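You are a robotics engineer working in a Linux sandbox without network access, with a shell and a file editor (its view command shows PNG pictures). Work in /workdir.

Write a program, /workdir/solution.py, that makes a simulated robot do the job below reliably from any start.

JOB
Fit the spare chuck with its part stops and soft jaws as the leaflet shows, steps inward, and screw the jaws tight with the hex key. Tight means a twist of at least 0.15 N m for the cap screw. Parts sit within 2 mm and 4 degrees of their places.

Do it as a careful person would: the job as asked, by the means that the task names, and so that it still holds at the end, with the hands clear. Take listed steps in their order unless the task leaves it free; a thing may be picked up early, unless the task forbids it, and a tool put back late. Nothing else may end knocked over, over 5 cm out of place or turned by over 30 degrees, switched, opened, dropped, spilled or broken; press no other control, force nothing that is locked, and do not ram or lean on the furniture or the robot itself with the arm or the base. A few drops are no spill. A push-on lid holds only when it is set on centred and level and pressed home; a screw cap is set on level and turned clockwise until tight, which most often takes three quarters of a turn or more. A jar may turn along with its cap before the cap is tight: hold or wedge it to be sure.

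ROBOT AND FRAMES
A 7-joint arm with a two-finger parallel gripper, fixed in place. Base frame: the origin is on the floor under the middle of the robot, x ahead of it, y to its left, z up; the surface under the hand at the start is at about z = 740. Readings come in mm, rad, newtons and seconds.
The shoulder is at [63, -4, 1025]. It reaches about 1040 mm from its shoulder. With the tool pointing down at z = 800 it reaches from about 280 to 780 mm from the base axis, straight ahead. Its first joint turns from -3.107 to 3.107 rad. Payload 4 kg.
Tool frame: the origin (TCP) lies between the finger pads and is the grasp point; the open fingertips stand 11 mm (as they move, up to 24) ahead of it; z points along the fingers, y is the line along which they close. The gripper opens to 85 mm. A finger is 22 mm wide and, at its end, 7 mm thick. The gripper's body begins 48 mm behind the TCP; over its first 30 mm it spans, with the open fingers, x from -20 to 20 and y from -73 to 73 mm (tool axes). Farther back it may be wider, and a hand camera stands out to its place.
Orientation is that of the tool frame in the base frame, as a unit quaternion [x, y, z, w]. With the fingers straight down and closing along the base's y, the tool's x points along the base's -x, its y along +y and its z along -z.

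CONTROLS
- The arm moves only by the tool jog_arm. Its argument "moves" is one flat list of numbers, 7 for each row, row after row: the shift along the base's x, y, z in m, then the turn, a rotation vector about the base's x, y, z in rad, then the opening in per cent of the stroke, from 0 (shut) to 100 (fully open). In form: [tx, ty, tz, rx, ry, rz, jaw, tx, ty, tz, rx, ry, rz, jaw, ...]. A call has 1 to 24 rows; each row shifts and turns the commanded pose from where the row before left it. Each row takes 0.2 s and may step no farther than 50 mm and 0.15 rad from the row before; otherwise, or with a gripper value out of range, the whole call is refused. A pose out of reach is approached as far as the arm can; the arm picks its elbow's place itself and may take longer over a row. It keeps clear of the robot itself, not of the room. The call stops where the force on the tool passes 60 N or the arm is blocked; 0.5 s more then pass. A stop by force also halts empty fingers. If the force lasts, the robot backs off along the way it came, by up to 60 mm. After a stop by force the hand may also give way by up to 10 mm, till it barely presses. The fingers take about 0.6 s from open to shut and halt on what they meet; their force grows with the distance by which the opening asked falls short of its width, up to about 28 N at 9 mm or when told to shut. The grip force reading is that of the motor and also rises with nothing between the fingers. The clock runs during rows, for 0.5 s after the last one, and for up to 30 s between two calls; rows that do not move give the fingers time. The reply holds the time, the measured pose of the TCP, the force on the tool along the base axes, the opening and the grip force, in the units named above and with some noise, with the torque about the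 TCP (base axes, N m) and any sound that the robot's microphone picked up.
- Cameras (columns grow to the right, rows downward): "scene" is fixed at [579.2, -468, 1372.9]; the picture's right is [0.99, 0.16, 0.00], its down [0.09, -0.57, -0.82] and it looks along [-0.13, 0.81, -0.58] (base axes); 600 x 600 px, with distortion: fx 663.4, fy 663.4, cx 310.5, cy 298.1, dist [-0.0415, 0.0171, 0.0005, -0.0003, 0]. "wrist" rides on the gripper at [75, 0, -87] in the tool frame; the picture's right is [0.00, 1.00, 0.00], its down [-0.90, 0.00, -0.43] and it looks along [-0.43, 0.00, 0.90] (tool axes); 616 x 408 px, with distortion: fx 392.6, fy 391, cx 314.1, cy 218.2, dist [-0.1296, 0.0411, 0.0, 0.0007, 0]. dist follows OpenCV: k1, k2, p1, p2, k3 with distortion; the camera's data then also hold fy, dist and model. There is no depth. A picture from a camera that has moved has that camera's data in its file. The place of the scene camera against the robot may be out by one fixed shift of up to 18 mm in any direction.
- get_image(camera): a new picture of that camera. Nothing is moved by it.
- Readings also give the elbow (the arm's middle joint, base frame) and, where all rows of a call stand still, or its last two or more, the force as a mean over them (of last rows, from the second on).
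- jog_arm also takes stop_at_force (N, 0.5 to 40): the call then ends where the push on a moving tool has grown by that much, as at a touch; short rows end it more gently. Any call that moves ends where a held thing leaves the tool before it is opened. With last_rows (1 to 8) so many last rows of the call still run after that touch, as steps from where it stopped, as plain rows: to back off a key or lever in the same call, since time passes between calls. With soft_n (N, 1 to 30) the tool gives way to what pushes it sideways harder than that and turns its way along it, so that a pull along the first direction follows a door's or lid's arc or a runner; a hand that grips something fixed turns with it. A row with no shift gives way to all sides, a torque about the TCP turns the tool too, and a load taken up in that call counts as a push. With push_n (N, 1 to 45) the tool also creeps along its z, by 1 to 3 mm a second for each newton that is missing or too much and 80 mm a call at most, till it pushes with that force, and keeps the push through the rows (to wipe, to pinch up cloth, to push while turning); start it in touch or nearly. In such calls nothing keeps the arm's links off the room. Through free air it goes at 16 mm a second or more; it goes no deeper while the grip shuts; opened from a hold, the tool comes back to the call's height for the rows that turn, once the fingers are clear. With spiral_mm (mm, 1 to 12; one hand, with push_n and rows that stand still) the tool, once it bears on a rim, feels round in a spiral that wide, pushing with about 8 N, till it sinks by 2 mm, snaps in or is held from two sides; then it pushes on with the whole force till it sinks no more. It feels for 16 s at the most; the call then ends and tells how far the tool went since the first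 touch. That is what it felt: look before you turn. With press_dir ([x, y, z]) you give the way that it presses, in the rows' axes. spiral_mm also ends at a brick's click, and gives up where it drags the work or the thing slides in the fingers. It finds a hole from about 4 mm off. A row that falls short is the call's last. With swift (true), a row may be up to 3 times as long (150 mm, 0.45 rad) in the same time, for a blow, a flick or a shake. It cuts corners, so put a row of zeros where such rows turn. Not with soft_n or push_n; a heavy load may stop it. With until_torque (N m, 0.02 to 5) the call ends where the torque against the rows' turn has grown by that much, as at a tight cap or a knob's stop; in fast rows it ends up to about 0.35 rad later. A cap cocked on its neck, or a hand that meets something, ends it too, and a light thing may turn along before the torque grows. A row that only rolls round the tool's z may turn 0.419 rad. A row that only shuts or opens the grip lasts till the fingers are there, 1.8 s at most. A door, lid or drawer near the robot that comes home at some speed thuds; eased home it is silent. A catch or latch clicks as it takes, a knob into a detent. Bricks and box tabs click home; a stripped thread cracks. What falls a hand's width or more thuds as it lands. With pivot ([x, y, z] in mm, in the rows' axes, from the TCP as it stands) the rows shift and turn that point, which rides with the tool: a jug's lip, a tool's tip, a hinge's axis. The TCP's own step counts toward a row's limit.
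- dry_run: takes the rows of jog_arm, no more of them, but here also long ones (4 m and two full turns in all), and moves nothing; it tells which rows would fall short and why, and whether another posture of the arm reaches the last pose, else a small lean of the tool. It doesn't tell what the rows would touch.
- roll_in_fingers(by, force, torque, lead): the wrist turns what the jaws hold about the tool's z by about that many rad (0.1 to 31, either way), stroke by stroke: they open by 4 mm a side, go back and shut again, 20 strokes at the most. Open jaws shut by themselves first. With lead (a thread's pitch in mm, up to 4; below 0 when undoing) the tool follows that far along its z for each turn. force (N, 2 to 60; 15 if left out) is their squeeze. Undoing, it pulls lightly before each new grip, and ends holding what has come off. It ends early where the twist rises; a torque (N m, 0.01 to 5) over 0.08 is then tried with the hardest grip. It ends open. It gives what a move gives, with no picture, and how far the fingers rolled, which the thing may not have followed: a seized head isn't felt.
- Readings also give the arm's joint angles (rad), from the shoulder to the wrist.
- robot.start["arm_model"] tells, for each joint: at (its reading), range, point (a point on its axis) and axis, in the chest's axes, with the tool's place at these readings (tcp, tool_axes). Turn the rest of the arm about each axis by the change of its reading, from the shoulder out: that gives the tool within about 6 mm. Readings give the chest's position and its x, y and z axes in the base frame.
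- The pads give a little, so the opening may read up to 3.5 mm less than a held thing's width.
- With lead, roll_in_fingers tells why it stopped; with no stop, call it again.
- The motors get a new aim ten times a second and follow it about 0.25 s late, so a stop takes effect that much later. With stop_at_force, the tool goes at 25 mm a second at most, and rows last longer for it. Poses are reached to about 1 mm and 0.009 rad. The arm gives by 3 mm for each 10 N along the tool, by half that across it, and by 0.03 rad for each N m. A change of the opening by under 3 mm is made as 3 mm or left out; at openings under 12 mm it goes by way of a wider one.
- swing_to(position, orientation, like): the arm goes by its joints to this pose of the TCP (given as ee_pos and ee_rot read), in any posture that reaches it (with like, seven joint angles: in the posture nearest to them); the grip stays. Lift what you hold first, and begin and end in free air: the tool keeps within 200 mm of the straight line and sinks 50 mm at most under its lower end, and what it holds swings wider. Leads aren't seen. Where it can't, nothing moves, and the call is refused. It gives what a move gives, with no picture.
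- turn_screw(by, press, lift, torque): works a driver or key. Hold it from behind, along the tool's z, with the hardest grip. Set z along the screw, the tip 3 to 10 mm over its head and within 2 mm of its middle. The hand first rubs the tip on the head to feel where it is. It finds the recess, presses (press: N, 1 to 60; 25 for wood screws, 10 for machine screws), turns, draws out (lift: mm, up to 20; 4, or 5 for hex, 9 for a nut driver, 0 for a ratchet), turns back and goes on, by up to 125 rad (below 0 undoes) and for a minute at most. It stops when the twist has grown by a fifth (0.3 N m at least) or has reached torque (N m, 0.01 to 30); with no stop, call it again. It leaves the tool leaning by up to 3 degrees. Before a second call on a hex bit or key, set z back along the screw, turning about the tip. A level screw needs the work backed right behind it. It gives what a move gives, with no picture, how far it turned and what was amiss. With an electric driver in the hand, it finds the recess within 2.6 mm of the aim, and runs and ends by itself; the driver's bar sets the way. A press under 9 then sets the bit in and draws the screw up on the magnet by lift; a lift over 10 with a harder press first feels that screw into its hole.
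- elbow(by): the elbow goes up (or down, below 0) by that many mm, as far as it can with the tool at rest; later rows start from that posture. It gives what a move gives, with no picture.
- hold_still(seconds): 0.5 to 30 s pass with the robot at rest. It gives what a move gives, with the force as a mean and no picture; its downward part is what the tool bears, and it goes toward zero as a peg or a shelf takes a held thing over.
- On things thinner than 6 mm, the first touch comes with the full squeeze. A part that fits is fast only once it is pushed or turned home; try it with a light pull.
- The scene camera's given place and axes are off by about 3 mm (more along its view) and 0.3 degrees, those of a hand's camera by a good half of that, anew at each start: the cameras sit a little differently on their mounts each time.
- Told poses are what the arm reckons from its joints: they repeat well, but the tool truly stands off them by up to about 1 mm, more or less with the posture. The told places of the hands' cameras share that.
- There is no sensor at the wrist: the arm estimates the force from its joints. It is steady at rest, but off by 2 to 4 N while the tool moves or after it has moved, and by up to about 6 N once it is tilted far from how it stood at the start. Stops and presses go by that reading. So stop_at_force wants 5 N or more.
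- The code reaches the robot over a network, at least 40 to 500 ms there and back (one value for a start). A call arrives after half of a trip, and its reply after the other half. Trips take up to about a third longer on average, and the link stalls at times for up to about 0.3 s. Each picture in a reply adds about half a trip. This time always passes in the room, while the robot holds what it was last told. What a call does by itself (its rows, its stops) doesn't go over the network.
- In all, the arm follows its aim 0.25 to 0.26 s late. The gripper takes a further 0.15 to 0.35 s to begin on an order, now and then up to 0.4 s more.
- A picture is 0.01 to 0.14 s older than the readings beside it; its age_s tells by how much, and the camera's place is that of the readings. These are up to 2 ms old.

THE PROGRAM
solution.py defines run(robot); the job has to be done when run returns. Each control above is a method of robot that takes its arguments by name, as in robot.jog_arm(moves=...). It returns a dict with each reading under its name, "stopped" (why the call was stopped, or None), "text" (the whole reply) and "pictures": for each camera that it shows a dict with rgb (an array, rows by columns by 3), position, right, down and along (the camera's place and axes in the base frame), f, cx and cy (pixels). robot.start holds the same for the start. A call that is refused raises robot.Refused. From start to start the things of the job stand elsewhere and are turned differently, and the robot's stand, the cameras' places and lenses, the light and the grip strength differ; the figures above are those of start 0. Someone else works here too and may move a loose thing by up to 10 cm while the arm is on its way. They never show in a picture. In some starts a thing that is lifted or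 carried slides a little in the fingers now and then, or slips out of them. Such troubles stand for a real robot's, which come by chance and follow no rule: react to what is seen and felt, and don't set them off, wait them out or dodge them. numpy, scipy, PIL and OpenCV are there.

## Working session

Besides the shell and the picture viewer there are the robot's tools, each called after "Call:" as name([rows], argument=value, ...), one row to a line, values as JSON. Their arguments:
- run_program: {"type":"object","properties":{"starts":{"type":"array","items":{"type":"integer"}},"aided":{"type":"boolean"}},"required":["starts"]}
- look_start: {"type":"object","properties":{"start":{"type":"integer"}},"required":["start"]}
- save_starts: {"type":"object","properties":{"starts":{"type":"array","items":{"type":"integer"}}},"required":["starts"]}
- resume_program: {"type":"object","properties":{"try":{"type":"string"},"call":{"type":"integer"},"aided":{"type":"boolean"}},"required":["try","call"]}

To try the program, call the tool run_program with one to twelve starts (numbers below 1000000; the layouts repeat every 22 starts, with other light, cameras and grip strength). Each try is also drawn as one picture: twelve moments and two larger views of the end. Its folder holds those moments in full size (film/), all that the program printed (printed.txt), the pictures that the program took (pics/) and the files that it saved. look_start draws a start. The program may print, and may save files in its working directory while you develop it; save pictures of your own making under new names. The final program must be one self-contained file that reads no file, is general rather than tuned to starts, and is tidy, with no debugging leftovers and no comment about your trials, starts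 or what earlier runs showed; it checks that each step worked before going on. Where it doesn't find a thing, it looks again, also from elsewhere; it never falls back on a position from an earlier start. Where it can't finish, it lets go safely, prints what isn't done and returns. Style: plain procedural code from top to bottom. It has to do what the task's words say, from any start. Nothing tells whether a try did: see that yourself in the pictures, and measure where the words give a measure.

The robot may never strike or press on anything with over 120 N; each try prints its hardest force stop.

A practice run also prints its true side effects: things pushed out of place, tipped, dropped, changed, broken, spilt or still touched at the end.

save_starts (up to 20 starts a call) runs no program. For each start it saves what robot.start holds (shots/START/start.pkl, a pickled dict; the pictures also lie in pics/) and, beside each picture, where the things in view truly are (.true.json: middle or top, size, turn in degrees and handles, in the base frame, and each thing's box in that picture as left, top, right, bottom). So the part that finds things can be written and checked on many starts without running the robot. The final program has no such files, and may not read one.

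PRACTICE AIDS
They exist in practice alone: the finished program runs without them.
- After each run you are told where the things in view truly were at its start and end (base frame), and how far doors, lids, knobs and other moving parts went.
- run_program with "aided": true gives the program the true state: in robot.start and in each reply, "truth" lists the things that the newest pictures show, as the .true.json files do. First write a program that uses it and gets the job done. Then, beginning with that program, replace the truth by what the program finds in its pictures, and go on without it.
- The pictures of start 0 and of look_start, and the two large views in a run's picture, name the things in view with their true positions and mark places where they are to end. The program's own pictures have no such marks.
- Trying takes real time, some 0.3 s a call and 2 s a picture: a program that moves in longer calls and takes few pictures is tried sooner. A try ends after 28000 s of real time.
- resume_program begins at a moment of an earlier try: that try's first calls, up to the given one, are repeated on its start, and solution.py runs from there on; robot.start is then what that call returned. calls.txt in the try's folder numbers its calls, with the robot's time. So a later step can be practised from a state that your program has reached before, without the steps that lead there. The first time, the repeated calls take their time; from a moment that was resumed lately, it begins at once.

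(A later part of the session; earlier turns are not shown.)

```bash
cd /workdir && sed -n 740,800p runs/045_start118/log.txt | grep -E "seated|gone|jaw|found" | cut -c1-230; echo ......; sed -n 1182,1400p runs/045_start118/log.txt | grep -vE "picture|swing_to" | cut -c1-220 | head -90
```

```text
  seated [-0.19  0.45 -0.98] [-0.26  1.02  0.19] 1.7 jaw mid [468.57 398.59 821.15] yaw 45.2 tilt 1.1 score 0.93 TRUE [469.0, 398.0, 822.0] yaw 45.0 tilt 0 z [807.0, 837.0]
  seated [-0.18 -0.3  -0.7 ] [0.49 0.32 0.17] 1.9 jaw mid [445.13 310.51 821.43] yaw -74.9 tilt 0.6 score 0.88 TRUE [445.0, 310.0, 822.0] yaw -75.0 tilt 0 z [807.0, 837.0]
  seated [-0.31 -0.07 -0.35] [-0.27  0.34 -0.  ] 1.8 stop mid [465.38 352.08 808.28] yaw 165.0 tilt 0.4 score 0.81 TRUE [465.0, 352.0, 808.0] yaw 40.0 tilt 0 z [788.0, 829.0]
  seated [-0.28 -0.08  0.03] [ 0. -0. -0.] 1.0 screw mid [445.   310.88 825.65] yaw -75.0 tilt 0.0 score 0.91 TRUE [445.0, 310.0, 826.0] yaw -105.0 tilt 0 z [804.0, 847.0]
  seated [-0.44 -0.15 -0.77] [-0.24  0.31  0.03] 1.4 stop mid [406.59 336.31 807.86] yaw 45.0 tilt 0.4 score 0.93 TRUE [407.0, 336.0, 808.0] yaw 108.0 tilt 0 z [788.0, 829.0]
  seated [-0.47  0.06  0.06] [ 0.   -0.03  0.03] 0.9 stop mid [422.3  395.18 808.69] yaw -75.0 tilt 0.0 score 0.72 TRUE [422.0, 394.0, 808.0] yaw -29.0 tilt 0 z [788.0, 829.0]
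  seated [ 0.34  0.9  -1.28] [0.23 0.63 0.08] 3.0 jaw mid [469.1  399.03 820.85] yaw 45.1 tilt 0.7 score 0.82 TRUE [469.0, 398.0, 822.0] yaw 45.0 tilt 0 z [807.0, 837.0]
  seated [-0.45  0.44 -0.97] [ 0.09 -0.94  0.18] 3.0 jaw mid [380.96 375.21 821.16] yaw 165.1 tilt 0.9 score 0.91 TRUE [380.0, 375.0, 822.0] yaw 165.0 tilt 0 z [807.0, 837.0]
  seated [ 0.15 -0.27 -1.3 ] [ 0.59 -0.12 -0.18] 3.0 jaw mid [445.47 310.54 820.83] yaw -75.2 tilt 0.6 score 0.89 TRUE [445.0, 310.0, 822.0] yaw -75.0 tilt 0 z [807.0, 837.0]
  seated [-0.12  0.19 -0.43] [-0.15 -0.25 -0.02] 2.8 stop mid [465.57 352.35 808.2 ] yaw 164.9 tilt 0.3 score 0.79 TRUE [465.0, 352.0, 808.0] yaw 40.0 tilt 0 z [788.0, 829.0]
  seated [-0.15  0.16 -0.11] [-0. -0. -0.] 2.0 screw mid [445.13 311.12 825.51] yaw -75.0 tilt 0.0 score 0.86 TRUE [445.0, 310.0, 826.0] yaw -105.0 tilt 0 z [804.0, 847.0]
  seated [-0.16  0.11 -0.07] [-0. -0. -0.] 2.0 screw mid [381.4  374.84 825.56] yaw 165.0 tilt 0.0 score 0.86 TRUE [381.0, 374.0, 826.0] yaw -177.0 tilt 0 z [804.0, 847.0]
  seated [ 0.03  0.16 -0.74] [-0.37 -0.01 -0.06] 2.7 stop mid [407.06 336.62 807.89] yaw 44.9 tilt 0.4 score 0.87 TRUE [407.0, 336.0, 808.0] yaw 108.0 tilt 0 z [788.0, 829.0]
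  seated [-0.28  0.27 -0.61] [0.17 0.22 0.05] 2.7 stop mid [422.49 395.38 808.02] yaw -75.0 tilt 0.3 score 0.70 TRUE [422.0, 394.0, 808.0] yaw -29.0 tilt 0 z [788.0, 829.0]
  seated [-0.19  0.42 -2.24] [ 0.2   0.44 -0.24] 1.7 jaw mid [468.57 398.55 819.89] yaw 44.7 tilt 0.5 score 0.67 TRUE [469.0, 398.0, 822.0] yaw 45.0 tilt 0 z [807.0, 837.0]
  seated [-0.1   0.96 -1.41] [ 1.28 -0.43  0.68] 1.4 jaw mid [381.32 375.74 820.72] yaw 165.7 tilt 1.4 score 0.73 TRUE [380.0, 375.0, 822.0] yaw 165.0 tilt 0 z [807.0, 837.0]
  seated [ 0.58  0.24 -1.45] [ 1.89 -0.35  0.11] 3.0 jaw mid [445.89 311.05 820.68] yaw -74.9 tilt 1.9 score 0.95 TRUE [445.0, 310.0, 822.0] yaw -75.0 tilt 0 z [807.0, 837.0]
  seated [-0.08  0.21 -0.44] [-0.38  0.03 -0.04] 2.3 stop mid [465.61 352.36 808.19] yaw 164.9 tilt 0.4 score 0.70 TRUE [465.0, 352.0, 808.0] yaw 40.0 tilt 0 z [788.0, 829.0]
  seated [-0.04  0.11 -0.03] [-0.  0.  0.] 1.7 screw mid [445.23 311.07 825.6 ] yaw -75.0 tilt 0.0 score 0.72 TRUE [445.0, 310.0, 826.0] yaw -105.0 tilt 0 z [804.0, 847.0]
  seated [ 0.14  0.48 -0.34] [-0.34  0.42  0.04] 2.5 stop mid [407.17 336.94 808.29] yaw 45.0 tilt 0.5 score 0.79 TRUE [407.0, 336.0, 808.0] yaw 108.0 tilt 0 z [788.0, 829.0]
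  seated [ 0.25  0.94 -1.6 ] [ 0.09 -0.1  -0.04] 1.7 stop mid [423.02 396.05 807.03] yaw -75.1 tilt 0.1 score 0.86 TRUE [422.0, 394.0, 808.0] yaw -29.0 tilt 0 z [788.0, 829.0]
  found key mid [504.28 164.74 774.17] yaw 60.7 tilt 125.9 score 0.85 TRUE [504.0, 165.0, 774.0] yaw 61.0 tilt 126 z [740.0, 809.0]
MOVE jaw   r571 cost 0.8 w26 hc0 | take c0.5 lean 15 open 40 span 503 | put c0.2 lean 15 open 40 span 502 -> chuck
  seen [-0.14 -0.41  0.  ] 1.0 jaw mid [468.43 398.14 819.89] yaw 45.0 tilt 0.5 score 0.84 TRUE [469.0, 398.0, 822.0] yaw 45.0 tilt 0 z [807.0, 837.0]
  seen [-0.4  -0.72  0.  ] 1.0 jaw mid [468.03 397.43 819.89] yaw 45.1 tilt 0.5 score 0.75 TRUE [469.0, 398.0, 822.0] yaw 45.0 tilt 0 z [807.0, 837.0]
PRINT trouble: the jaw slipped
......
MOVE key   r499 cost 6.1 w70 hc1.5 | take c1.5 lean 36 open 78 span 373 | put c3.1 lean 90 open 84 span 624 -> key block
#943 t2473.6 jog_arm {'moves': '1 rows'} -> [490.2, 176.6, 885.4] w78.1 F[-0.5, -0.6, 0.6] T[0.18, -0.12, 0.07] q[0.36, 0.54, -0.02, 1.68, 0.0, 0.92, 2.07] 
  seen [-0.27 -0.12 -0.  ] 0.99 key mid [503.73 164.4  774.3 ] yaw -119.1 tilt 125.9 score 0.78 TRUE [504.0, 165.0, 774.0] yaw 61.0 tilt 126 z [740.0, 809.0]
#947 t2483.7 jog_arm {'moves': '12 rows', 'stop_at_force': 7.0} -> [466.6, 184.9, 780.3] w78.1 F[0.4, 0.7, -0.1] T[-0.01, 0.1, 0.12] q[0.88, 0.74, 0.07, 2.13, 1.4, 0.57, 0.48] 
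  seen [-0.17 -0.21 -0.  ] 0.92 key mid [503.59 164.23 774.3 ] yaw -119.2 tilt 125.9 score 0.77 TRUE [504.0, 165.0, 774.0] yaw 61.0 tilt 126 z [740.0, 809.0]
#950 t2487.5 jog_arm {'moves': '7 rows', 'stop_at_force': 7.0} -> [475.6, 179.4, 766.2] w78.1 F[0.9, 0.8, -0.1] T[0.06, 0.08, -0.04] q[0.87, 0.78, 0.09, 2.12, 1.47, 0.54, 0.42] 
#951 t2489.6 jog_arm {'moves': '1 rows'} -> [475.5, 179.5, 766.6] w70.0 F[0.6, 0.7, -0.2] T[0.11, 0.0, 0.0] q[0.87, 0.78, 0.09, 2.12, 1.47, 0.54, 0.42] 
#952 t2491.8 jog_arm {'moves': '7 rows'} -> [475.2, 179.8, 811.7] w70.0 F[1.5, 1.1, -1.8] T[-0.09, 0.07, -0.1] q[0.83, 0.66, 0.04, 2.12, 1.3, 0.6, 0.64] 
  grip 36 [ 0.62  0.16 -0.49] 0.7 tip [0.41 1.61 0.5 ] [0.16 0.67] 0.36
    key mid [649.52 273.53 857.26] yaw 179.8 tilt 0.5 score 0.84 TRUE [648.0, 279.0, 854.0] yaw 0.0 tilt 3 z [806.0, 901.0]
  anchor key block [0.63 0.12 0.  ] 0.75 0.03
#964 t2513.3 jog_arm {'moves': '2 rows'} -> [648.8, 259.1, 879.4] w70.0 F[-3.7, -1.2, -0.4] T[-0.32, -0.49, -0.05] q[-0.11, 1.3, -0.04, 1.21, -1.47, 1.59, 2.51] 
#965 t2514.9 jog_arm {'moves': '4 rows'} -> [648.6, 258.9, 869.0] w70.0 F[-3.5, -1.2, -0.6] T[-0.14, -0.3, -0.12] q[-0.11, 1.32, -0.04, 1.2, -1.46, 1.59, 2.52] 
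#966 t2516.6 jog_arm {'moves': '20 rows', 'stop_at_force': 8.0} -> [648.6, 258.5, 866.8] w70.0 F[-3.6, -0.9, 0.1] T[-0.26, -0.36, -0.16] q[-0.11, 1.33, -0.04, 1.19, -1.46, 1.59, 2.52] {'stopped': "stopped in row 5: the f
  sunk 0 [-0.07 -0.21 43.18]
  grip 9 [0.29 0.03 3.2 ] 0.8 tip [ 0.02  1.5  -3.18] [0.4  0.68] 0.45
    key mid [648.88 272.64 833.62] yaw -180.0 tilt 1.1 score 0.84 TRUE [648.0, 278.0, 834.0] yaw 0.0 tilt 4 z [785.0, 882.0]
#969 t2519.7 jog_arm {'moves': '2 rows'} -> [648.3, 259.2, 870.2] w70.0 F[-2.7, -0.7, -0.9] T[-0.18, -0.27, -0.08] q[-0.11, 1.32, -0.04, 1.2, -1.46, 1.59, 2.52] 
#970 t2520.9 jog_arm {'moves': '2 rows'} -> [649.7, 258.6, 871.5] w70.0 F[-3.5, -0.4, -1.5] T[-0.19, -0.26, -0.14] q[-0.11, 1.31, -0.04, 1.2, -1.46, 1.58, 2.51] 
#971 t2524.6 jog_arm {'moves': '20 rows', 'stop_at_force': 8.0} -> [649.5, 257.7, 842.9] w70.0 F[-3.5, -2.7, -0.9] T[-0.36, -0.35, -0.05] q[-0.11, 1.37, -0.04, 1.16, -1.45, 1.57, 2.53] {'stopped': "stopped in row 15: the
  sunk 1 [ 1.18 -1.13 15.81]
#972 t2525.8 jog_arm {'moves': '2 rows'} -> [649.6, 258.7, 848.3] w70.0 F[-3.8, -1.8, -0.9] T[-0.27, -0.19, -0.1] q[-0.11, 1.36, -0.04, 1.17, -1.45, 1.57, 2.53] 
#973 t2528.0 jog_arm {'moves': '7 rows'} -> [648.4, 259.3, 872.9] w70.0 F[-4.1, -0.5, -0.2] T[-0.38, -0.38, -0.14] q[-0.11, 1.31, -0.05, 1.21, -1.45, 1.57, 2.52] 
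#974 t2532.1 jog_arm {'moves': '20 rows', 'stop_at_force': 8.0} -> [648.2, 258.6, 839.9] w70.0 F[-3.5, -2.9, -0.9] T[-0.21, -0.36, -0.02] q[-0.12, 1.38, -0.06, 1.16, -1.44, 1.56, 2.54] {'stopped': "stopped in row 17: the
  sunk 2 [-0.28 -0.07 12.84]
#975 t2533.3 jog_arm {'moves': '2 rows'} -> [648.0, 259.2, 845.2] w70.0 F[-3.3, -0.7, -1.2] T[-0.1, -0.31, 0.07] q[-0.12, 1.37, -0.06, 1.17, -1.44, 1.56, 2.54] 
#976 t2535.6 jog_arm {'moves': '7 rows'} -> [648.5, 257.5, 873.1] w70.0 F[-3.7, -1.3, -1.2] T[-0.09, -0.23, -0.24] q[-0.12, 1.31, -0.07, 1.21, -1.43, 1.56, 2.51] 
#977 t2540.1 jog_arm {'moves': '20 rows', 'stop_at_force': 8.0} -> [648.2, 257.3, 835.9] w70.0 F[-2.6, -0.1, -1.3] T[-0.03, -0.21, -0.03] q[-0.13, 1.39, -0.08, 1.16, -1.42, 1.56, 2.54] {'stopped': "stopped in row 19: the
  sunk 3 [-0.45 -0.88  8.92]
#978 t2541.3 jog_arm {'moves': '2 rows'} -> [648.1, 257.3, 840.0] w70.0 F[-4.4, -1.4, -1.9] T[-0.21, -0.37, -0.11] q[-0.13, 1.38, -0.08, 1.16, -1.42, 1.56, 2.53] 
#979 t2543.7 jog_arm {'moves': '8 rows'} -> [649.6, 259.3, 873.0] w70.0 F[-3.3, -0.6, -0.6] T[-0.35, -0.39, -0.14] q[-0.13, 1.31, -0.09, 1.2, -1.42, 1.55, 2.5] 
#980 t2545.9 jog_arm {'moves': '20 rows', 'stop_at_force': 8.0} -> [649.3, 258.8, 865.4] w70.0 F[-3.7, -0.6, -0.3] T[-0.53, -0.28, -0.14] q[-0.13, 1.33, -0.09, 1.19, -1.42, 1.55, 2.51] {'stopped': "stopped in row 7: the 
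  sunk 4 [ 0.49  0.13 38.34]
  grip 9 [ 1.33 -0.15 -1.21] 0.5 tip [-0.26  2.02  1.22] [0.27 0.66] 0.31
    key mid [649.48 274.71 834.06] yaw -180.0 tilt 0.4 score 0.84 TRUE [648.0, 278.0, 832.0] yaw 0.0 tilt 5 z [784.0, 881.0]
#983 t2548.9 jog_arm {'moves': '2 rows'} -> [649.4, 259.6, 870.2] w70.0 F[-3.9, -0.8, -0.7] T[-0.18, -0.47, -0.23] q[-0.13, 1.32, -0.09, 1.2, -1.42, 1.55, 2.5] 
#984 t2550.0 jog_arm {'moves': '2 rows'} -> [648.6, 258.7, 871.3] w70.0 F[-2.9, -0.3, -1.3] T[-0.09, -0.39, 0.05] q[-0.13, 1.31, -0.09, 1.2, -1.41, 1.54, 2.51] 
#985 t2554.1 jog_arm {'moves': '20 rows', 'stop_at_force': 8.0} -> [648.0, 257.7, 839.3] w70.0 F[-2.5, -1.6, -1.7] T[-0.2, -0.34, 0.24] q[-0.14, 1.38, -0.09, 1.16, -1.41, 1.54, 2.53] {'stopped': "stopped in row 16: the f
  sunk 5 [-0.69  0.97 13.44]
#986 t2555.3 jog_arm {'moves': '2 rows'} -> [648.0, 257.9, 843.8] w70.0 F[-3.0, -1.2, -2.6] T[-0.26, -0.36, 0.1] q[-0.13, 1.37, -0.09, 1.17, -1.4, 1.54, 2.53] 
#987 t2557.5 jog_arm {'moves': '7 rows'} -> [647.3, 257.0, 871.7] w70.0 F[-3.1, -1.1, 0.9] T[-0.63, -0.25, 0.11] q[-0.14, 1.31, -0.1, 1.21, -1.4, 1.54, 2.51] 
#988 t2561.9 jog_arm {'moves': '20 rows', 'stop_at_force': 8.0} -> [647.8, 256.5, 838.0] w70.0 F[-3.6, -1.7, -0.3] T[-0.26, -0.47, -0.05] q[-0.14, 1.39, -0.11, 1.16, -1.39, 1.54, 2.54] {'stopped': "stopped in row 18: the
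  sunk 6 [-0.76  0.09 12.21]
#989 t2563.2 jog_arm {'moves': '2 rows'} -> [647.2, 257.2, 842.2] w70.0 F[-3.4, -1.3, -2.0] T[-0.51, -0.16, -0.13] q[-0.14, 1.37, -0.11, 1.17, -1.39, 1.53, 2.53] 
#990 t2565.3 jog_arm {'moves': '7 rows'} -> [647.9, 255.2, 871.0] w70.0 F[-3.2, 0.0, -0.3] T[-0.43, -0.25, -0.13] q[-0.15, 1.31, -0.12, 1.2, -1.39, 1.53, 2.5] 
#991 t2569.6 jog_arm {'moves': '20 rows', 'stop_at_force': 8.0} -> [647.1, 255.3, 837.0] w70.0 F[-3.5, 0.9, -1.1] T[-0.3, -0.36, -0.07] q[-0.15, 1.39, -0.12, 1.16, -1.38, 1.53, 2.53] {'stopped': "stopped in row 17: the f
  sunk 7 [-1.88 -1.51 11.13]
#992 t2570.8 jog_arm {'moves': '2 rows'} -> [647.3, 255.2, 841.6] w70.0 F[-4.1, -1.1, -1.7] T[-0.29, -0.17, -0.07] q[-0.15, 1.38, -0.12, 1.16, -1.38, 1.52, 2.52] 
#993 t2573.2 jog_arm {'moves': '8 rows'} -> [648.5, 255.8, 872.2] w70.0 F[-2.5, -0.3, -1.1] T[-0.25, -0.26, 0.11] q[-0.16, 1.31, -0.13, 1.2, -1.38, 1.52, 2.5] 
#994 t2577.1 jog_arm {'moves': '20 rows', 'stop_at_force': 8.0} -> [648.7, 254.8, 839.6] w70.0 F[-4.0, -1.2, -0.8] T[-0.3, -0.32, -0.32] q[-0.16, 1.39, -0.13, 1.15, -1.36, 1.52, 2.52] {'stopped': "stopped in row 16: the 
  sunk 8 [-0.37 -2.25 13.68]
  grip 36 [ 1.09 -0.16 -1.18] 18.9 tip [-0.54 28.72  5.84] [0.18 0.69] 0.41
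    key mid [648.33 283.42 810.93] yaw -179.8 tilt 19.0 score 0.84 TRUE [648.0, 273.0, 806.0] yaw 0.0 tilt 5 z [758.0, 854.0]
#997 t2580.5 jog_arm {'moves': '2 rows'} -> [648.8, 255.3, 845.0] w70.0 F[-4.0, -0.9, -1.3] T[-0.16, -0.3, -0.17] q[-0.16, 1.37, -0.14, 1.16, -1.36, 1.52, 2.52] 
#998 t2582.9 jog_arm {'moves': '8 rows'} -> [650.1, 253.8, 876.0] w70.0 F[-1.9, -0.6, -0.5] T[-0.38, -0.45, 0.08] q[-0.07, 1.1, -0.02, 1.29, -1.26, 1.34, 2.37] 
#999 t2585.2 jog_arm {'moves': '20 rows', 'stop_at_force': 8.0} -> [650.1, 254.7, 867.8] w70.0 F[-2.8, -0.5, 0.2] T[-0.44, -0.46, -0.1] q[-0.07, 1.12, -0.02, 1.29, -1.26, 1.33, 2.38] {'stopped': "stopped in row 7: the fo
  sunk 9 [ 1.33 -0.53 37.38]
#1000 t2586.4 jog_arm {'moves': '2 rows'} -> [650.6, 253.6, 871.9] w70.0 F[-2.6, 0.0, -1.8] T[-0.24, -0.6, 0.05] q[-0.07, 1.11, -0.02, 1.28, -1.26, 1.33, 2.37] 
#1001 t2587.9 jog_arm {'moves': '4 rows'} -> [648.8, 254.3, 892.4] w70.0 F[-2.7, -0.2, -0.2] T[-0.38, -0.45, 0.07] q[-0.07, 1.07, -0.02, 1.3, -1.26, 1.34, 2.34] 
  grip 36 [0.79 0.24 0.9 ] -0.3 tip [ 0.07  0.38 -0.9 ] [0.65 0.89] 0.47
    key mid [648.94 272.23 854.52] yaw 179.9 tilt 0.4 score 0.84 TRUE [648.0, 260.0, 855.0] yaw 0.0 tilt 25 z [808.0, 901.0]
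  anchor key block [-0.17 -0.52 -0.01] 0.0 0.46
PRINT trouble: the key block is not where it was
MILESTONE 1003
#1004 t2593.7 jog_arm {'moves': '14 rows', 'stop_at_force': 25} -> [648.7, 254.3, 952.5] w70.0 F[-1.8, 0.0, -0.4] T[-0.22, -0.57, 0.14] q[-0.08, 0.97, -0.03, 1.3, -1.23, 1.37, 2.24] 
PUT DOWN key   r649 cost 2.2 w70.0 hc0 | take c2.2 lean 69 open 84.0 span 649 | put c2.2 lean 69 open 84.0 span 649 -> screw block
  grip 36 [ 1.3  -0.18  2.79] -16.5 tip [-0.09 22.97  0.93] [0.31 0.89] 0.61
    key mid [575.07  98.4  837.2 ] yaw -0.8 tilt 17.2 score 0.84 TRUE [575.0, 102.0, 839.0] yaw 180.0 tilt 25 z [791.0, 887.0]
  anchor screw block [-0.27  0.31 -0.01] 0.93 0.22
#1024 t2628.4 jog_arm {'moves': '4 rows'} -> [572.6, 108.5, 864.5] w70.0 F[-1.4, 0.1, -0.3] T[0.22, 0.37, 0.22] q[0.77, 1.42, 0.25, 0.85, 0.85, 1.92, -2.38] 
#1025 t2630.1 jog_arm {'moves': '4 rows'} -> [572.3, 108.3, 852.8] w70.0 F[-1.2, -0.7, 0.1] T[0.24, 0.43, 0.02] q[0.77, 1.45, 0.25, 0.83, 0.85, 1.92, -2.39] 
#1026 t2632.1 jog_arm {'moves': '12 rows', 'stop_at_force': 8.0} -> [572.6, 108.6, 847.6] w70.0 F[-0.6, -0.9, 0.4] T[0.2, 0.37, -0.09] q[0.77, 1.46, 0.25, 0.82, 0.84, 1.92, -2.39] {'stopped': "stopped in row 6: the force
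  sunk 0 [-0.04  0.6  19.25]
  grip 9 [-0.49 -0.08 -0.43] -0.0 tip [-0.2   0.53  0.42] [0.88 0.77] 0.77
    key mid [574.55  89.26 813.09] yaw -0.3 tilt 2.7 score 0.84 TRUE [575.0, 92.0, 813.0] yaw -180.0 tilt 9 z [764.0, 863.0]
#1029 t2635.1 jog_arm {'moves': '2 rows'} -> [572.1, 108.4, 850.9] w70.0 F[-0.5, 0.4, -0.8] T[0.19, 0.43, -0.12] q[0.77, 1.45, 0.25, 0.83, 0.84, 1.92, -2.39] 
#1030 t2636.3 jog_arm {'moves': '2 rows'} -> [573.8, 107.0, 852.0] w70.0 F[-0.6, 0.7, -0.9] T[0.24, 0.35, -0.31] q[0.77, 1.45, 0.25, 0.83, 0.84, 1.92, -2.39] 
#1031 t2638.2 jog_arm {'moves': '12 rows', 'stop_at_force': 8.0} -> [573.7, 107.7, 847.6] w70.0 F[-1.1, -1.5, -0.4] T[0.09, 0.46, 0.0] q[0.77, 1.46, 0.26, 0.82, 0.84, 1.92, -2.39] {'stopped': "stopped in row 6: the force
  sunk 1 [ 0.91  0.08 19.71]
#1032 t2639.5 jog_arm {'moves': '2 rows'} -> [573.3, 107.7, 851.0] w70.0 F[-1.4, 0.2, 0.1] T[0.32, 0.3, 0.03] q[0.77, 1.45, 0.26, 0.83, 0.84, 1.92, -2.39] 
#1033 t2640.7 jog_arm {'moves': '2 rows'} -> [572.3, 108.2, 852.9] w70.0 F[-0.8, -0.7, -0.3] T[0.19, 0.24, -0.06] q[0.78, 1.45, 0.26, 0.83, 0.84, 1.92, -2.39] 
#1034 t2642.6 jog_arm {'moves': '12 rows', 'stop_at_force': 8.0} -> [572.2, 108.8, 847.4] w70.0 F[-1.7, -0.6, 1.2] T[0.28, 0.3, 0.03] q[0.78, 1.46, 0.26, 0.82, 0.83, 1.92, -2.39] {'stopped': "stopped in row 6: the force 
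  sunk 2 [-0.21  1.1  19.55]
#1035 t2643.8 jog_arm {'moves': '2 rows'} -> [572.0, 108.5, 851.0] w70.0 F[-0.9, 0.7, -0.7] T[0.06, 0.15, -0.06] q[0.78, 1.45, 0.26, 0.83, 0.83, 1.92, -2.39] 
#1036 t2644.9 jog_arm {'moves': '2 rows'} -> [571.5, 106.9, 852.9] w70.0 F[-1.6, 0.2, -0.7] T[0.3, 0.44, -0.05] q[0.78, 1.44, 0.26, 0.84, 0.83, 1.91, -2.4] 
#1037 t2646.8 jog_arm {'moves': '12 rows', 'stop_at_force': 8.0} -> [571.5, 106.8, 847.3] w70.0 F[0.0, -0.6, 0.5] T[0.37, 0.23, -0.23] q[0.78, 1.46, 0.26, 0.83, 0.83, 1.91, -2.4] {'stopped': "stopped in row 6: the force 
  sunk 3 [-1.06 -1.16 19.5 ]
#1038 t2648.0 jog_arm {'moves': '2 rows'} -> [571.2, 106.9, 850.7] w70.0 F[-0.3, -0.7, -0.8] T[0.21, 0.19, -0.21] q[0.78, 1.45, 0.26, 0.84, 0.83, 1.91, -2.4] 
#1039 t2649.3 jog_arm {'moves': '2 rows'} -> [573.1, 108.6, 852.8] w70.0 F[-0.7, -1.3, -0.3] T[0.37, 0.16, -0.19] q[0.78, 1.45, 0.27, 0.83, 0.83, 1.92, -2.38] 
#1040 t2651.1 jog_arm {'moves': '12 rows', 'stop_at_force': 8.0} -> [573.2, 108.6, 847.4] w70.0 F[-0.9, -0.9, 0.6] T[0.2, 0.3, 0.03] q[0.78, 1.46, 0.27, 0.82, 0.83, 1.91, -2.39] {'stopped': "stopped in row 6: the force o
```

```bash
cd /workdir && grep -nE "MOVE|LIFT|DRAG|PUT DOWN|PRINT|examined|gone|twists|drawn|  off" runs/045_start111/log.txt | cut -c1-200 | tail -n +9 | head -70
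```

```text
319:MOVE screw r610 cost 3.7 w13 hc0.7 | take c0.0 lean 5 open 27 span 595 | put c3.0 lean 90 open 27 span 670 -> chuck
374:MOVE key   r928 cost 4.4 w16 hc0 | take c1.5 lean 59 open 30 span 682 | put c1.8 lean 61 open 30 span 692 -> screw block
449:MOVE key   r748 cost 1.1 w70 hc0 | take c1.1 lean 7 open 84 span 709 | put c1.1 lean 7 open 84 span 709 -> hand
459:PRINT trouble: the fingers met something
471:MOVE key   r747 cost 21.6 w16 hc0 | take c1.0 lean 27 open 30 span 696 | put c0.5 lean 33 open 30 span 614 -> screw block
502:MOVE key   r785 cost 1.9 w16 hc0 | take c0.3 lean 22 open 30 span 665 | put c0.3 lean 17 open 30 span 686 -> screw block
532:MOVE key   r748 cost 1.3 w70 hc0 | take c1.3 lean 7 open 84 span 709 | put c1.3 lean 7 open 84 span 709 -> hand
559:PRINT trouble: the key met no screw
562:PUT DOWN key   r692 cost 0.0 w69.8 hc0 | take c0.0 lean 4 open 83.8 span 551 | put c0.0 lean 4 open 83.8 span 551 -> table
596:  examined key mid [577.   264.65 747.79] yaw 78.6 tilt 89.9 score 0.91 TRUE [577.0, 264.0, 748.0] yaw -102.0 tilt 90 z [740.0, 756.0] False
666:  examined key mid [577.06 264.67 747.86] yaw 78.6 tilt 89.8 score 0.91 TRUE [577.0, 264.0, 748.0] yaw -102.0 tilt 90 z [740.0, 756.0] False
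669:MOVE key   r619 cost 4.5 w70 hc1.5 | take c0.4 lean 30 open 84 span 448 | put c1.7 lean 63 open 84 span 461 -> screw block
704:MOVE key   r746 cost 0.9 w70 hc0 | take c0.9 lean 7 open 84 span 707 | put c0.9 lean 7 open 84 span 707 -> hand
732:  off [ 0.39 -0.15 -2.55] None
734:  drawn 10.3 from -1.4 [0.4, -0.3, -3.1]
748:  off [ 0.04 -0.01 -2.5 ] None
750:  drawn 10.2 from -1.0 [-0.2, -0.2, -2.0]
764:  off [ 0.49 -0.27 -2.27] None
766:  drawn 9.6 from 0.3 [1.7, -1.3, -1.9]
780:  off [ 0.37  0.33 -5.85] None
782:  drawn 6.7 from -0.3 [1.1, -0.6, -3.3]
796:  off [ 0.06 -0.72 -5.76] None
798:  drawn 11.0 from -4.5 [0.0, -1.0, -2.9]
805:PRINT trouble: the key has shifted in the fingers
808:PUT DOWN key   r699 cost 0.1 w69.4 hc0 | take c0.1 lean 3 open 83.4 span 558 | put c0.1 lean 3 open 83.4 span 558 -> table
851:  examined key mid [283.88 348.88 747.7 ] yaw -105.4 tilt 89.8 score 0.92 TRUE [284.0, 348.0, 748.0] yaw -105.0 tilt 90 z [740.0, 756.0] False
968:  examined key mid [283.89 348.77 747.48] yaw -105.3 tilt 89.5 score 0.93 TRUE [284.0, 348.0, 748.0] yaw -105.0 tilt 90 z [740.0, 756.0] False
971:MOVE key   r403 cost 4.5 w70 hc1.5 | take c0.4 lean 30 open 84 span 506 | put c1.7 lean 63 open 84 span 461 -> screw block
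1019:PRINT trouble: the key did not stay in its place
1035:MOVE key   r745 cost 21.4 w70 hc0.8 | take c0.1 lean 15 open 84 span 677 | put c0.4 lean 18 open 84 span 691 -> screw block
1064:MOVE key   r783 cost 2.2 w70 hc0.8 | take c0.3 lean 22 open 84 span 664 | put c0.2 lean 18 open 84 span 653 -> screw block
1092:MOVE key   r745 cost 0.9 w70 hc0 | take c0.9 lean 7 open 84 span 707 | put c0.9 lean 7 open 84 span 707 -> hand
1117:  off [ 0.05  0.07 -2.64] None
1119:  drawn 9.7 from -0.9 [-0.1, -1.2, -3.9]
1133:  off [ 0.7  -1.27 -1.92] None
1135:  drawn 10.0 from -0.5 [0.2, 0.0, -1.4]
1149:  off [ 0.93  1.09 -6.33] stopped in row 4: the torque grew by the amount asked; the commanded pose is now the measured one
1154:  twists [0.22, 0.68, 0.94] 0.19
1158:  drawn 13.9 from -0.7 [-0.3, -0.1, -2.8]
1159:PRINT a screw is tight, at 0.75 N m
1174:  off [-0.03  0.4  -2.92] None
1176:  drawn 10.7 from -0.7 [0.6, 0.5, -2.3]
1190:  off [-0.68  1.98 -7.02] None
1192:  drawn 6.8 from -0.7 [-0.1, -1.0, -2.3]
1206:  off [-0.21  0.96 -6.37] None
1208:  drawn 12.5 from -5.1 [0.8, -0.2, -2.0]
1222:  off [-0.26  0.38 -2.2 ] None
1224:  drawn 10.4 from 0.1 [0.4, 0.0, -2.8]
1238:  off [ 0.47 -0.18 -1.93] None
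1240:  drawn 11.7 from -0.7 [0.0, -0.7, -1.3]
1254:  off [ 0.63 -0.13 -1.82] None
1256:  drawn 12.6 from -0.9 [-1.0, -1.0, -2.6]
1270:  off [ 0.44  0.15 -2.23] None
1272:  drawn 11.0 from -0.5 [0.4, -2.4, -1.6]
1285:  off [ 1.55  1.34 -6.22] stopped in row 23: the torque grew by the amount asked; the commanded pose is now the measured one
1297:  twists [0.17, 0.53, 0.58, 0.61, 0.57, 0.74, 0.65, 0.72, 0.83, 0.93] 0.16
1301:  drawn 15.8 from -1.4 [0.7, -0.8, -1.8]
1302:PRINT a screw is tight, at 0.77 N m
1317:  off [ 0.17 -0.14 -2.78] None
1319:  drawn 11.6 from -1.4 [1.2, -1.3, -1.9]
1333:  off [ 0.25  0.04 -6.85] None
1335:  drawn 7.6 from -1.4 [0.8, -0.8, -1.6]
1349:  off [ 0.33 -0.11 -6.49] None
1351:  drawn 11.4 from -5.3 [2.1, 1.1, -1.6]
1365:  off [ 0.24  0.3  -6.96] None
1367:  drawn 10.4 from -5.8 [0.1, -0.2, -3.2]
1381:  off [ 0.06  0.29 -3.03] None
1383:  drawn 9.6 from -0.5 [1.0, 0.7, -2.7]
1397:  off [-0.15  0.44 -2.67] None
1399:  drawn 10.9 from -1.6 [-0.2, -0.8, -0.9]
```

```bash
cd /workdir && sed -n '449,470p;532,596p' runs/045_start111/log.txt | grep -vE "picture|swing_to" | cut -c1-250; echo ....;  sed -n '796,830p;1005,1020p' runs/045_start111/log.txt | grep -vE "picture|swing_to" | cut -c1-250
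```

```text
MOVE key   r748 cost 1.1 w70 hc0 | take c1.1 lean 7 open 84 span 709 | put c1.1 lean 7 open 84 span 709 -> hand
#372 t734.7 jog_arm {'moves': '1 rows'} -> [753.6, -189.9, 879.7] w84.2 F[-0.7, 0.3, -0.6] T[0.21, -0.09, -0.06] q[-0.62, 1.23, 0.01, 0.7, -0.99, 1.43, -1.17] 
  anchor screw block [ 0.27  0.3  -0.1 ] 1.0 0.62
  seen [-0.66 -0.18 -0.15] 0.88 key mid [ 794.44 -127.11  793.23] yaw -119.6 tilt 4.2 score 0.93 TRUE [794.0, -127.0, 794.0] yaw 60.0 tilt 4 z [744.0, 843.0]
#379 t747.0 jog_arm {'moves': '12 rows', 'stop_at_force': 7.0} -> [789.8, -124.0, 847.8] w84.2 F[1.1, -0.7, -0.6] T[0.1, 0.23, 0.23] q[-0.15, 1.36, 0.08, 0.06, -0.03, 1.66, -0.36] 
PRINT trouble: the fingers met something
MILESTONE 379
#380 t748.0 jog_arm {'moves': '1 rows'} -> [789.7, -123.9, 847.6] w84.2 F[1.2, -1.4, -1.1] T[0.15, 0.2, 0.15] q[-0.15, 1.37, 0.08, 0.06, -0.03, 1.66, -0.36] 
#381 t751.0 jog_arm {'moves': '13 rows', 'stop_at_force': 25} -> [785.7, -121.0, 881.9] w84.2 F[1.7, 0.5, -0.5] T[-0.01, 0.35, -0.09] q[-0.14, 1.33, 0.36, 0.02, -0.3, 1.73, -0.36] 
  anchor screw block [ 0.15 -0.09 -0.65] 1.0 2.56
MILESTONE 390
MOVE key   r748 cost 1.3 w70 hc0 | take c1.3 lean 7 open 84 span 709 | put c1.3 lean 7 open 84 span 709 -> hand
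#436 t855.6 jog_arm {'moves': '1 rows'} -> [775.7, -109.4, 910.2] w84.2 F[2.5, -0.1, -1.8] T[-0.08, 0.32, -0.11] q[-0.04, 0.99, 0.05, 0.74, 0.19, 1.22, -1.04] 
  anchor screw block [-0.6   0.02 -0.14] 0.85 0.81
  seen [-1.36  0.52 -0.2 ] 0.88 key mid [ 792.59 -128.6   793.24] yaw 119.2 tilt 2.8 score 0.92 TRUE [793.0, -129.0, 794.0] yaw -60.0 tilt 2 z [745.0, 842.0]
#440 t865.6 jog_arm {'moves': '12 rows', 'stop_at_force': 7.0} -> [789.2, -127.2, 838.7] w84.2 F[0.8, -1.1, -0.7] T[0.08, 0.09, 0.11] q[-0.17, 1.38, 0.09, 0.04, -0.08, 1.66, -2.46] 
  anchor screw block [-0.47 -0.04 -0.19] 0.75 0.79
  seen [-0.5   0.11 -0.2 ] 0.85 key mid [ 792.42 -128.57  793.06] yaw 119.4 tilt 2.4 score 0.94 TRUE [793.0, -129.0, 794.0] yaw -60.0 tilt 2 z [745.0, 842.0]
#443 t870.1 jog_arm {'moves': '8 rows', 'stop_at_force': 7.0} -> [790.2, -127.0, 820.7] w84.2 F[1.2, -0.5, 0.3] T[0.05, 0.18, 0.25] q[-0.17, 1.41, 0.31, 0.03, -0.31, 1.66, -2.45] 
#444 t872.2 jog_arm {'moves': '1 rows'} -> [790.2, -127.3, 821.6] w69.8 F[1.9, -0.2, 1.4] T[-0.02, 0.01, 0.13] q[-0.16, 1.38, 0.31, 0.09, -0.3, 1.62, -2.44] 
#445 t874.2 jog_arm {'moves': '7 rows'} -> [788.5, -126.6, 842.6] w69.8 F[1.0, -0.2, -2.4] T[0.04, 0.16, -0.01] q[-0.16, 1.38, 0.45, 0.03, -0.44, 1.69, -2.45] 
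#446 t875.5 jog_arm {'moves': '4 rows'} -> [787.9, -126.9, 851.2] w69.8 F[1.0, 0.8, -2.7] T[-0.14, 0.12, -0.08] q[-0.16, 1.36, 0.46, 0.04, -0.45, 1.69, -2.45] 
MILESTONE 446
#448 t880.0 jog_arm {'moves': '10 rows'} -> [758.7, 45.0, 915.9] w69.8 F[0.1, -0.9, -0.6] T[0.16, 0.02, 0.06] q[0.29, 1.28, 1.64, 0.47, -1.5, 1.83, -3.06] 
#449 t880.9 jog_arm {'moves': '4 rows'} -> [757.3, 47.6, 917.3] w69.8 F[1.5, -0.1, -1.0] T[-0.11, 0.18, 0.09] q[0.3, 1.27, 1.64, 0.48, -1.49, 1.83, -3.07] 
  grip 1 [-0.16  0.22  0.17] 0.0 tip [ 0.06 -0.74 -0.17] [0.64 0.82] 0.85
    key mid [758.66  47.31 888.23] yaw 82.7 tilt 1.9 score 0.84 TRUE [759.0, 47.0, 889.0] yaw -98.0 tilt 2 z [841.0, 937.0]
  anchor chuck [-0.02  0.18  0.08] 0.82 0.58
  axes [751.04 115.35 847.01] [-0.03 -0.01  1.  ] grip [-0.37 -0.72 76.3 ] [-0.    0.01 -1.  ]
#452 t883.6 jog_arm {'moves': '8 rows'} -> [756.2, 49.9, 917.1] w69.8 F[0.3, -0.7, -1.2] T[0.17, -0.03, 0.24] q[0.32, 1.27, 1.64, 0.52, -1.49, 1.82, -3.06] 
#453 t884.6 jog_arm {'moves': '8 rows'} -> [755.7, 51.5, 916.8] w69.8 F[0.9, -0.1, -0.4] T[0.07, 0.11, 0.16] q[0.32, 1.27, 1.64, 0.52, -1.49, 1.82, -3.07] 
#454 t890.1 jog_arm {'moves': '24 rows', 'stop_at_force': 7.0} -> [741.1, 98.1, 912.9] w69.8 F[2.0, -1.1, -0.4] T[0.12, 0.27, 0.2] q[0.47, 1.32, 1.81, 0.7, -1.6, 1.84, -3.06] 
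#455 t891.5 jog_arm {'moves': '3 rows', 'stop_at_force': 7.0} -> [739.7, 102.2, 913.1] w69.8 F[2.7, -1.4, -0.8] T[0.24, 0.39, 0.14] q[0.48, 1.32, 1.81, 0.7, -1.6, 1.84, -3.06] 
PRINT trouble: the key met no screw
MILESTONE 455
#456 t892.9 jog_arm {'moves': '14 rows', 'stop_at_force': 25} -> [738.9, 104.2, 922.0] w69.8 F[0.9, -0.1, -1.3] T[-0.06, 0.1, -0.17] q[0.48, 1.27, 1.68, 0.69, -1.47, 1.8, -3.06] 
PUT DOWN key   r692 cost 0.0 w69.8 hc0 | take c0.0 lean 4 open 83.8 span 551 | put c0.0 lean 4 open 83.8 span 551 -> table
  grip 36 [ 0.03 -0.27  0.19] 0.2 tip [-0.48 -0.74 -0.2 ] [0.25 0.82] 0.5
    key mid [553.85 268.02 832.22] yaw 81.0 tilt 3.9 score 0.84 TRUE [554.0, 268.0, 833.0] yaw -99.0 tilt 4 z [784.0, 881.0]
#463 t919.8 jog_arm {'moves': '3 rows'} -> [551.2, 269.3, 832.4] w69.8 F[1.5, -0.8, -0.2] T[0.13, 0.28, 0.18] q[0.49, 0.76, -0.04, 1.46, 0.09, 0.86, 2.4] 
#464 t921.4 jog_arm {'moves': '4 rows'} -> [551.7, 269.4, 821.0] w69.8 F[0.2, -0.5, 0.9] T[0.15, 0.1, 0.23] q[0.49, 0.78, -0.04, 1.47, 0.1, 0.83, 2.4] 
#465 t922.9 jog_arm {'moves': '4 rows', 'stop_at_force': 8.0} -> [551.7, 269.2, 815.6] w69.8 F[1.2, 0.1, 1.9] T[-0.02, 0.1, 0.14] q[0.49, 0.78, -0.05, 1.48, 0.1, 0.82, 2.4] 
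  sunk 0 [ 0.28  0.57 -0.72]
#466 t924.3 jog_arm {'moves': '1 rows'} -> [551.4, 269.0, 814.3] w84.2 F[1.1, -0.1, 0.4] T[0.05, 0.19, 0.24] q[0.49, 0.78, -0.04, 1.48, 0.1, 0.82, 2.4] {'heard': 'thud'}
#467 t926.3 jog_arm {'moves': '6 rows'} -> [550.3, 268.7, 834.4] w84.6 F[-0.3, 0.0, -2.2] T[-0.02, 0.03, -0.2] q[0.49, 0.75, -0.05, 1.46, 0.1, 0.86, 2.39] 
#468 t927.9 jog_arm {'moves': '4 rows'} -> [546.7, 269.1, 884.8] w84.2 F[0.8, 0.0, -1.0] T[0.01, 0.12, 0.16] q[0.48, 0.68, -0.07, 1.42, 0.1, 0.97, 2.39] 
#469 t928.9 jog_arm {'moves': '1 rows'} -> [546.6, 269.1, 884.4] w84.2 F[0.7, -0.1, -1.0] T[0.03, 0.1, 0.15] q[0.48, 0.68, -0.07, 1.42, 0.1, 0.97, 2.39] 
  seated [-0.02  0.49 -0.33] [ 0.06 -0.89  0.21] 1.0 jaw mid [663.81  92.38 821.59] yaw 165.2 tilt 0.9 score 0.90 TRUE [663.0, 92.0, 822.0] yaw 165.0 tilt 0 z [807.0, 837.0]
  guess key mid [576.88 264.86 747.63] yaw -101.3 tilt 89.5 score 1.01 TRUE [577.0, 264.0, 748.0] yaw -102.0 tilt 90 z [740.0, 756.0]
  examined key mid [577.   264.65 747.79] yaw 78.6 tilt 89.9 score 0.91 TRUE [577.0, 264.0, 748.0] yaw -102.0 tilt 90 z [740.0, 756.0] False
....
  off [ 0.06 -0.72 -5.76] None
#635 t1409.8 jog_arm {'moves': '8 rows'} -> [749.8, 114.8, 934.1] w69.4 F[0.0, -1.0, -2.9] T[0.23, 0.0, 0.0] q[0.16, 1.08, -0.0, 0.43, -0.01, 1.58, -2.55] 
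  drawn 11.0 from -4.5 [0.0, -1.0, -2.9]
#636 t1415.8 jog_arm {'moves': '13 rows'} -> [749.8, 115.1, 934.6] w69.8 F[0.4, -1.1, -1.2] T[0.09, 0.08, 0.15] q[0.04, 1.13, -0.7, 0.42, 0.63, 1.62, 2.53] 
#637 t1417.0 jog_arm {'moves': '2 rows'} -> [748.9, 114.1, 934.7] w69.8 F[0.5, -0.1, -0.8] T[0.14, 0.11, 0.0] q[0.05, 1.13, -0.7, 0.44, 0.64, 1.62, 2.52] 
#638 t1418.2 jog_arm {'moves': '2 rows'} -> [749.1, 114.0, 942.3] w69.8 F[0.4, -0.7, -0.9] T[0.18, 0.17, 0.08] q[0.07, 1.14, -0.69, 0.37, 0.64, 1.67, 2.56] 
  grip 36 [-0.71 -0.26 11.02] 0.5 tip [ -0.27  -0.51 -11.04] [0.15 0.76] 0.72
    key mid [749.4  114.56 898.03] yaw 73.4 tilt 1.2 score 0.91 TRUE [750.0, 114.0, 898.0] yaw -107.0 tilt 1 z [850.0, 946.0]
PRINT trouble: the key has shifted in the fingers
MILESTONE 640
#641 t1423.3 jog_arm {'moves': '14 rows', 'stop_at_force': 25} -> [747.3, 113.6, 992.1] w69.8 F[0.9, -0.1, -3.0] T[0.06, 0.19, -0.07] q[0.16, 1.19, -0.65, 0.02, 0.66, 1.89, 2.68] 
PUT DOWN key   r699 cost 0.1 w69.4 hc0 | take c0.1 lean 3 open 83.4 span 558 | put c0.1 lean 3 open 83.4 span 558 -> table
  grip 36 [-1.16  0.25  6.28] 0.6 tip [ 0.35  0.34 -6.29] [0.14 0.82] 0.66
    key mid [553.4  269.9  826.25] yaw 73.8 tilt 1.2 score 0.91 TRUE [553.0, 269.0, 827.0] yaw -106.0 tilt 1 z [779.0, 875.0]
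#645 t1431.6 jog_arm {'moves': '3 rows'} -> [549.8, 268.6, 853.8] w69.8 F[1.1, -1.1, -1.1] T[0.15, 0.1, 0.23] q[0.49, 0.74, -0.04, 1.42, 0.08, 0.93, 2.29] 
#646 t1433.2 jog_arm {'moves': '4 rows'} -> [550.0, 268.5, 842.6] w69.8 F[0.9, 0.0, 0.6] T[-0.09, 0.12, 0.19] q[0.49, 0.75, -0.04, 1.44, 0.08, 0.91, 2.28] 
#647 t1434.7 jog_arm {'moves': '4 rows', 'stop_at_force': 8.0} -> [550.5, 268.7, 837.6] w69.8 F[0.5, -0.8, 3.6] T[0.15, 0.26, 0.3] q[0.49, 0.76, -0.04, 1.44, 0.08, 0.9, 2.28] 
  sunk 0 [-0.1   0.42 -0.61]
#648 t1436.1 jog_arm {'moves': '1 rows'} -> [550.2, 268.7, 836.3] w83.9 F[1.1, -0.3, 0.9] T[0.09, 0.34, 0.21] q[0.49, 0.76, -0.04, 1.44, 0.08, 0.9, 2.28] 
#649 t1437.9 jog_arm {'moves': '5 rows'} -> [549.4, 268.6, 856.7] w83.9 F[0.3, -0.3, -1.3] T[0.2, 0.08, -0.06] q[0.49, 0.73, -0.05, 1.42, 0.08, 0.94, 2.28] {'heard': 'thud, thud'}
#650 t1439.5 jog_arm {'moves': '4 rows'} -> [546.3, 268.9, 906.9] w83.9 F[-0.7, -0.1, -1.9] T[0.15, -0.07, -0.04] q[0.48, 0.66, -0.06, 1.37, 0.08, 1.06, 2.28] 
#651 t1440.5 jog_arm {'moves': '1 rows'} -> [546.2, 268.9, 906.5] w83.9 F[-0.7, -0.1, -1.9] T[0.14, -0.06, -0.03] q[0.48, 0.67, -0.06, 1.37, 0.08, 1.06, 2.28] 
  seated [-0.01  0.51 -0.17] [-0.08 -0.72  0.32] 1.0 jaw mid [663.81  92.39 821.75] yaw 165.3 tilt 0.7 score 0.89 TRUE [663.0, 92.0, 822.0] yaw 165.0 tilt 0 z [807.0, 837.0]
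#834 t2052.4 jog_arm {'moves': '2 rows'} -> [775.1, -128.8, 856.9] w69.8 F[0.7, 1.2, -4.3] T[-0.07, -0.39, -0.1] q[-0.3, 0.9, -0.02, 1.82, 0.4, -0.7, -0.16] 
#835 t2053.6 jog_arm {'moves': '2 rows'} -> [774.0, -127.9, 855.5] w69.8 F[1.4, 0.1, -2.8] T[-0.01, -0.11, 0.12] q[-0.3, 0.91, -0.02, 1.82, 0.4, -0.7, -0.16] 
#836 t2055.4 jog_arm {'moves': '12 rows', 'stop_at_force': 8.0} -> [774.0, -128.1, 850.9] w69.8 F[0.3, 0.7, -2.3] T[-0.22, -0.27, 0.18] q[-0.3, 0.92, -0.01, 1.82, 0.4, -0.71, -0.15] {'stopped': "stopped in row 5: the force on the tool changed by as m
  sunk 2 [-0.47  0.84 19.68]
#837 t2056.7 jog_arm {'moves': '2 rows'} -> [774.3, -128.0, 855.5] w69.8 F[1.4, 0.4, -3.4] T[-0.07, -0.26, 0.04] q[-0.3, 0.91, -0.02, 1.82, 0.4, -0.7, -0.15] 
#838 t2057.8 jog_arm {'moves': '2 rows'} -> [773.8, -129.4, 856.6] w69.8 F[0.4, 2.1, -3.3] T[-0.17, -0.25, -0.08] q[-0.3, 0.9, -0.02, 1.82, 0.4, -0.7, -0.16] 
#839 t2061.0 jog_arm {'moves': '12 rows', 'stop_at_force': 8.0} -> [774.3, -129.6, 833.0] w69.8 F[-1.5, 1.5, 1.2] T[-0.2, -0.21, 0.14] q[-0.3, 0.96, -0.01, 1.81, 0.39, -0.74, -0.14] 
  sunk 3 [ 0.06 -0.66  1.83]
#840 t2062.3 jog_arm {'moves': '1 rows'} -> [774.0, -129.6, 830.2] w83.9 F[0.9, 0.7, -1.6] T[-0.03, -0.23, 0.13] q[-0.3, 0.96, -0.01, 1.81, 0.39, -0.75, -0.13] 
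#841 t2064.4 jog_arm {'moves': '6 rows'} -> [755.8, -129.5, 840.0] w83.9 F[1.0, 0.8, -3.8] T[-0.02, -0.48, 0.03] q[-0.31, 0.93, -0.01, 1.88, 0.39, -0.78, -0.13] 
#842 t2065.9 jog_arm {'moves': '4 rows'} -> [711.1, -130.0, 862.4] w83.9 F[1.2, 0.9, -3.4] T[-0.07, -0.27, 0.01] q[-0.34, 0.84, -0.0, 2.03, 0.41, -0.84, -0.11] 
  anchor screw block [ 0.13  0.   -0.11] 0.96 0.77
  placed [-0.25  0.14 -0.15] 0.88 key mid [ 789.91 -129.77  793.19] yaw -94.6 tilt 4.7 score 0.14 TRUE [794.0, -130.0, 793.0] yaw -89.0 tilt 0 z [746.0, 841.0]
PRINT trouble: the key did not stay in its place
MILESTONE 844
```

```bash
cd /workdir && grep -h "REFUSED" runs/04[0-5]_*/log.txt runs/03*/log.txt 2>/dev/null | cut -c1-330 | head -20; grep -c REFUSED runs/0[234]*/log.txt | grep -v ":0" | head -40
```

```text
#447 swing_to {'position': [748.25, 114.95, 943.01]} like [0.17 1.11 0.   0.33 0.   1.67 2.6 ] REFUSED it found no way there; nothing moved
#468 swing_to {'position': [1009.63, -74.13, 931.85]} like [-0.24  1.23 -0.09  0.73 -1.44  0.41 -1.32] REFUSED it found no way there; nothing moved
runs/025_start15/log.txt:1
runs/027_start1/log.txt:3
runs/031_start67/log.txt:1
runs/045_start111/log.txt:1
```

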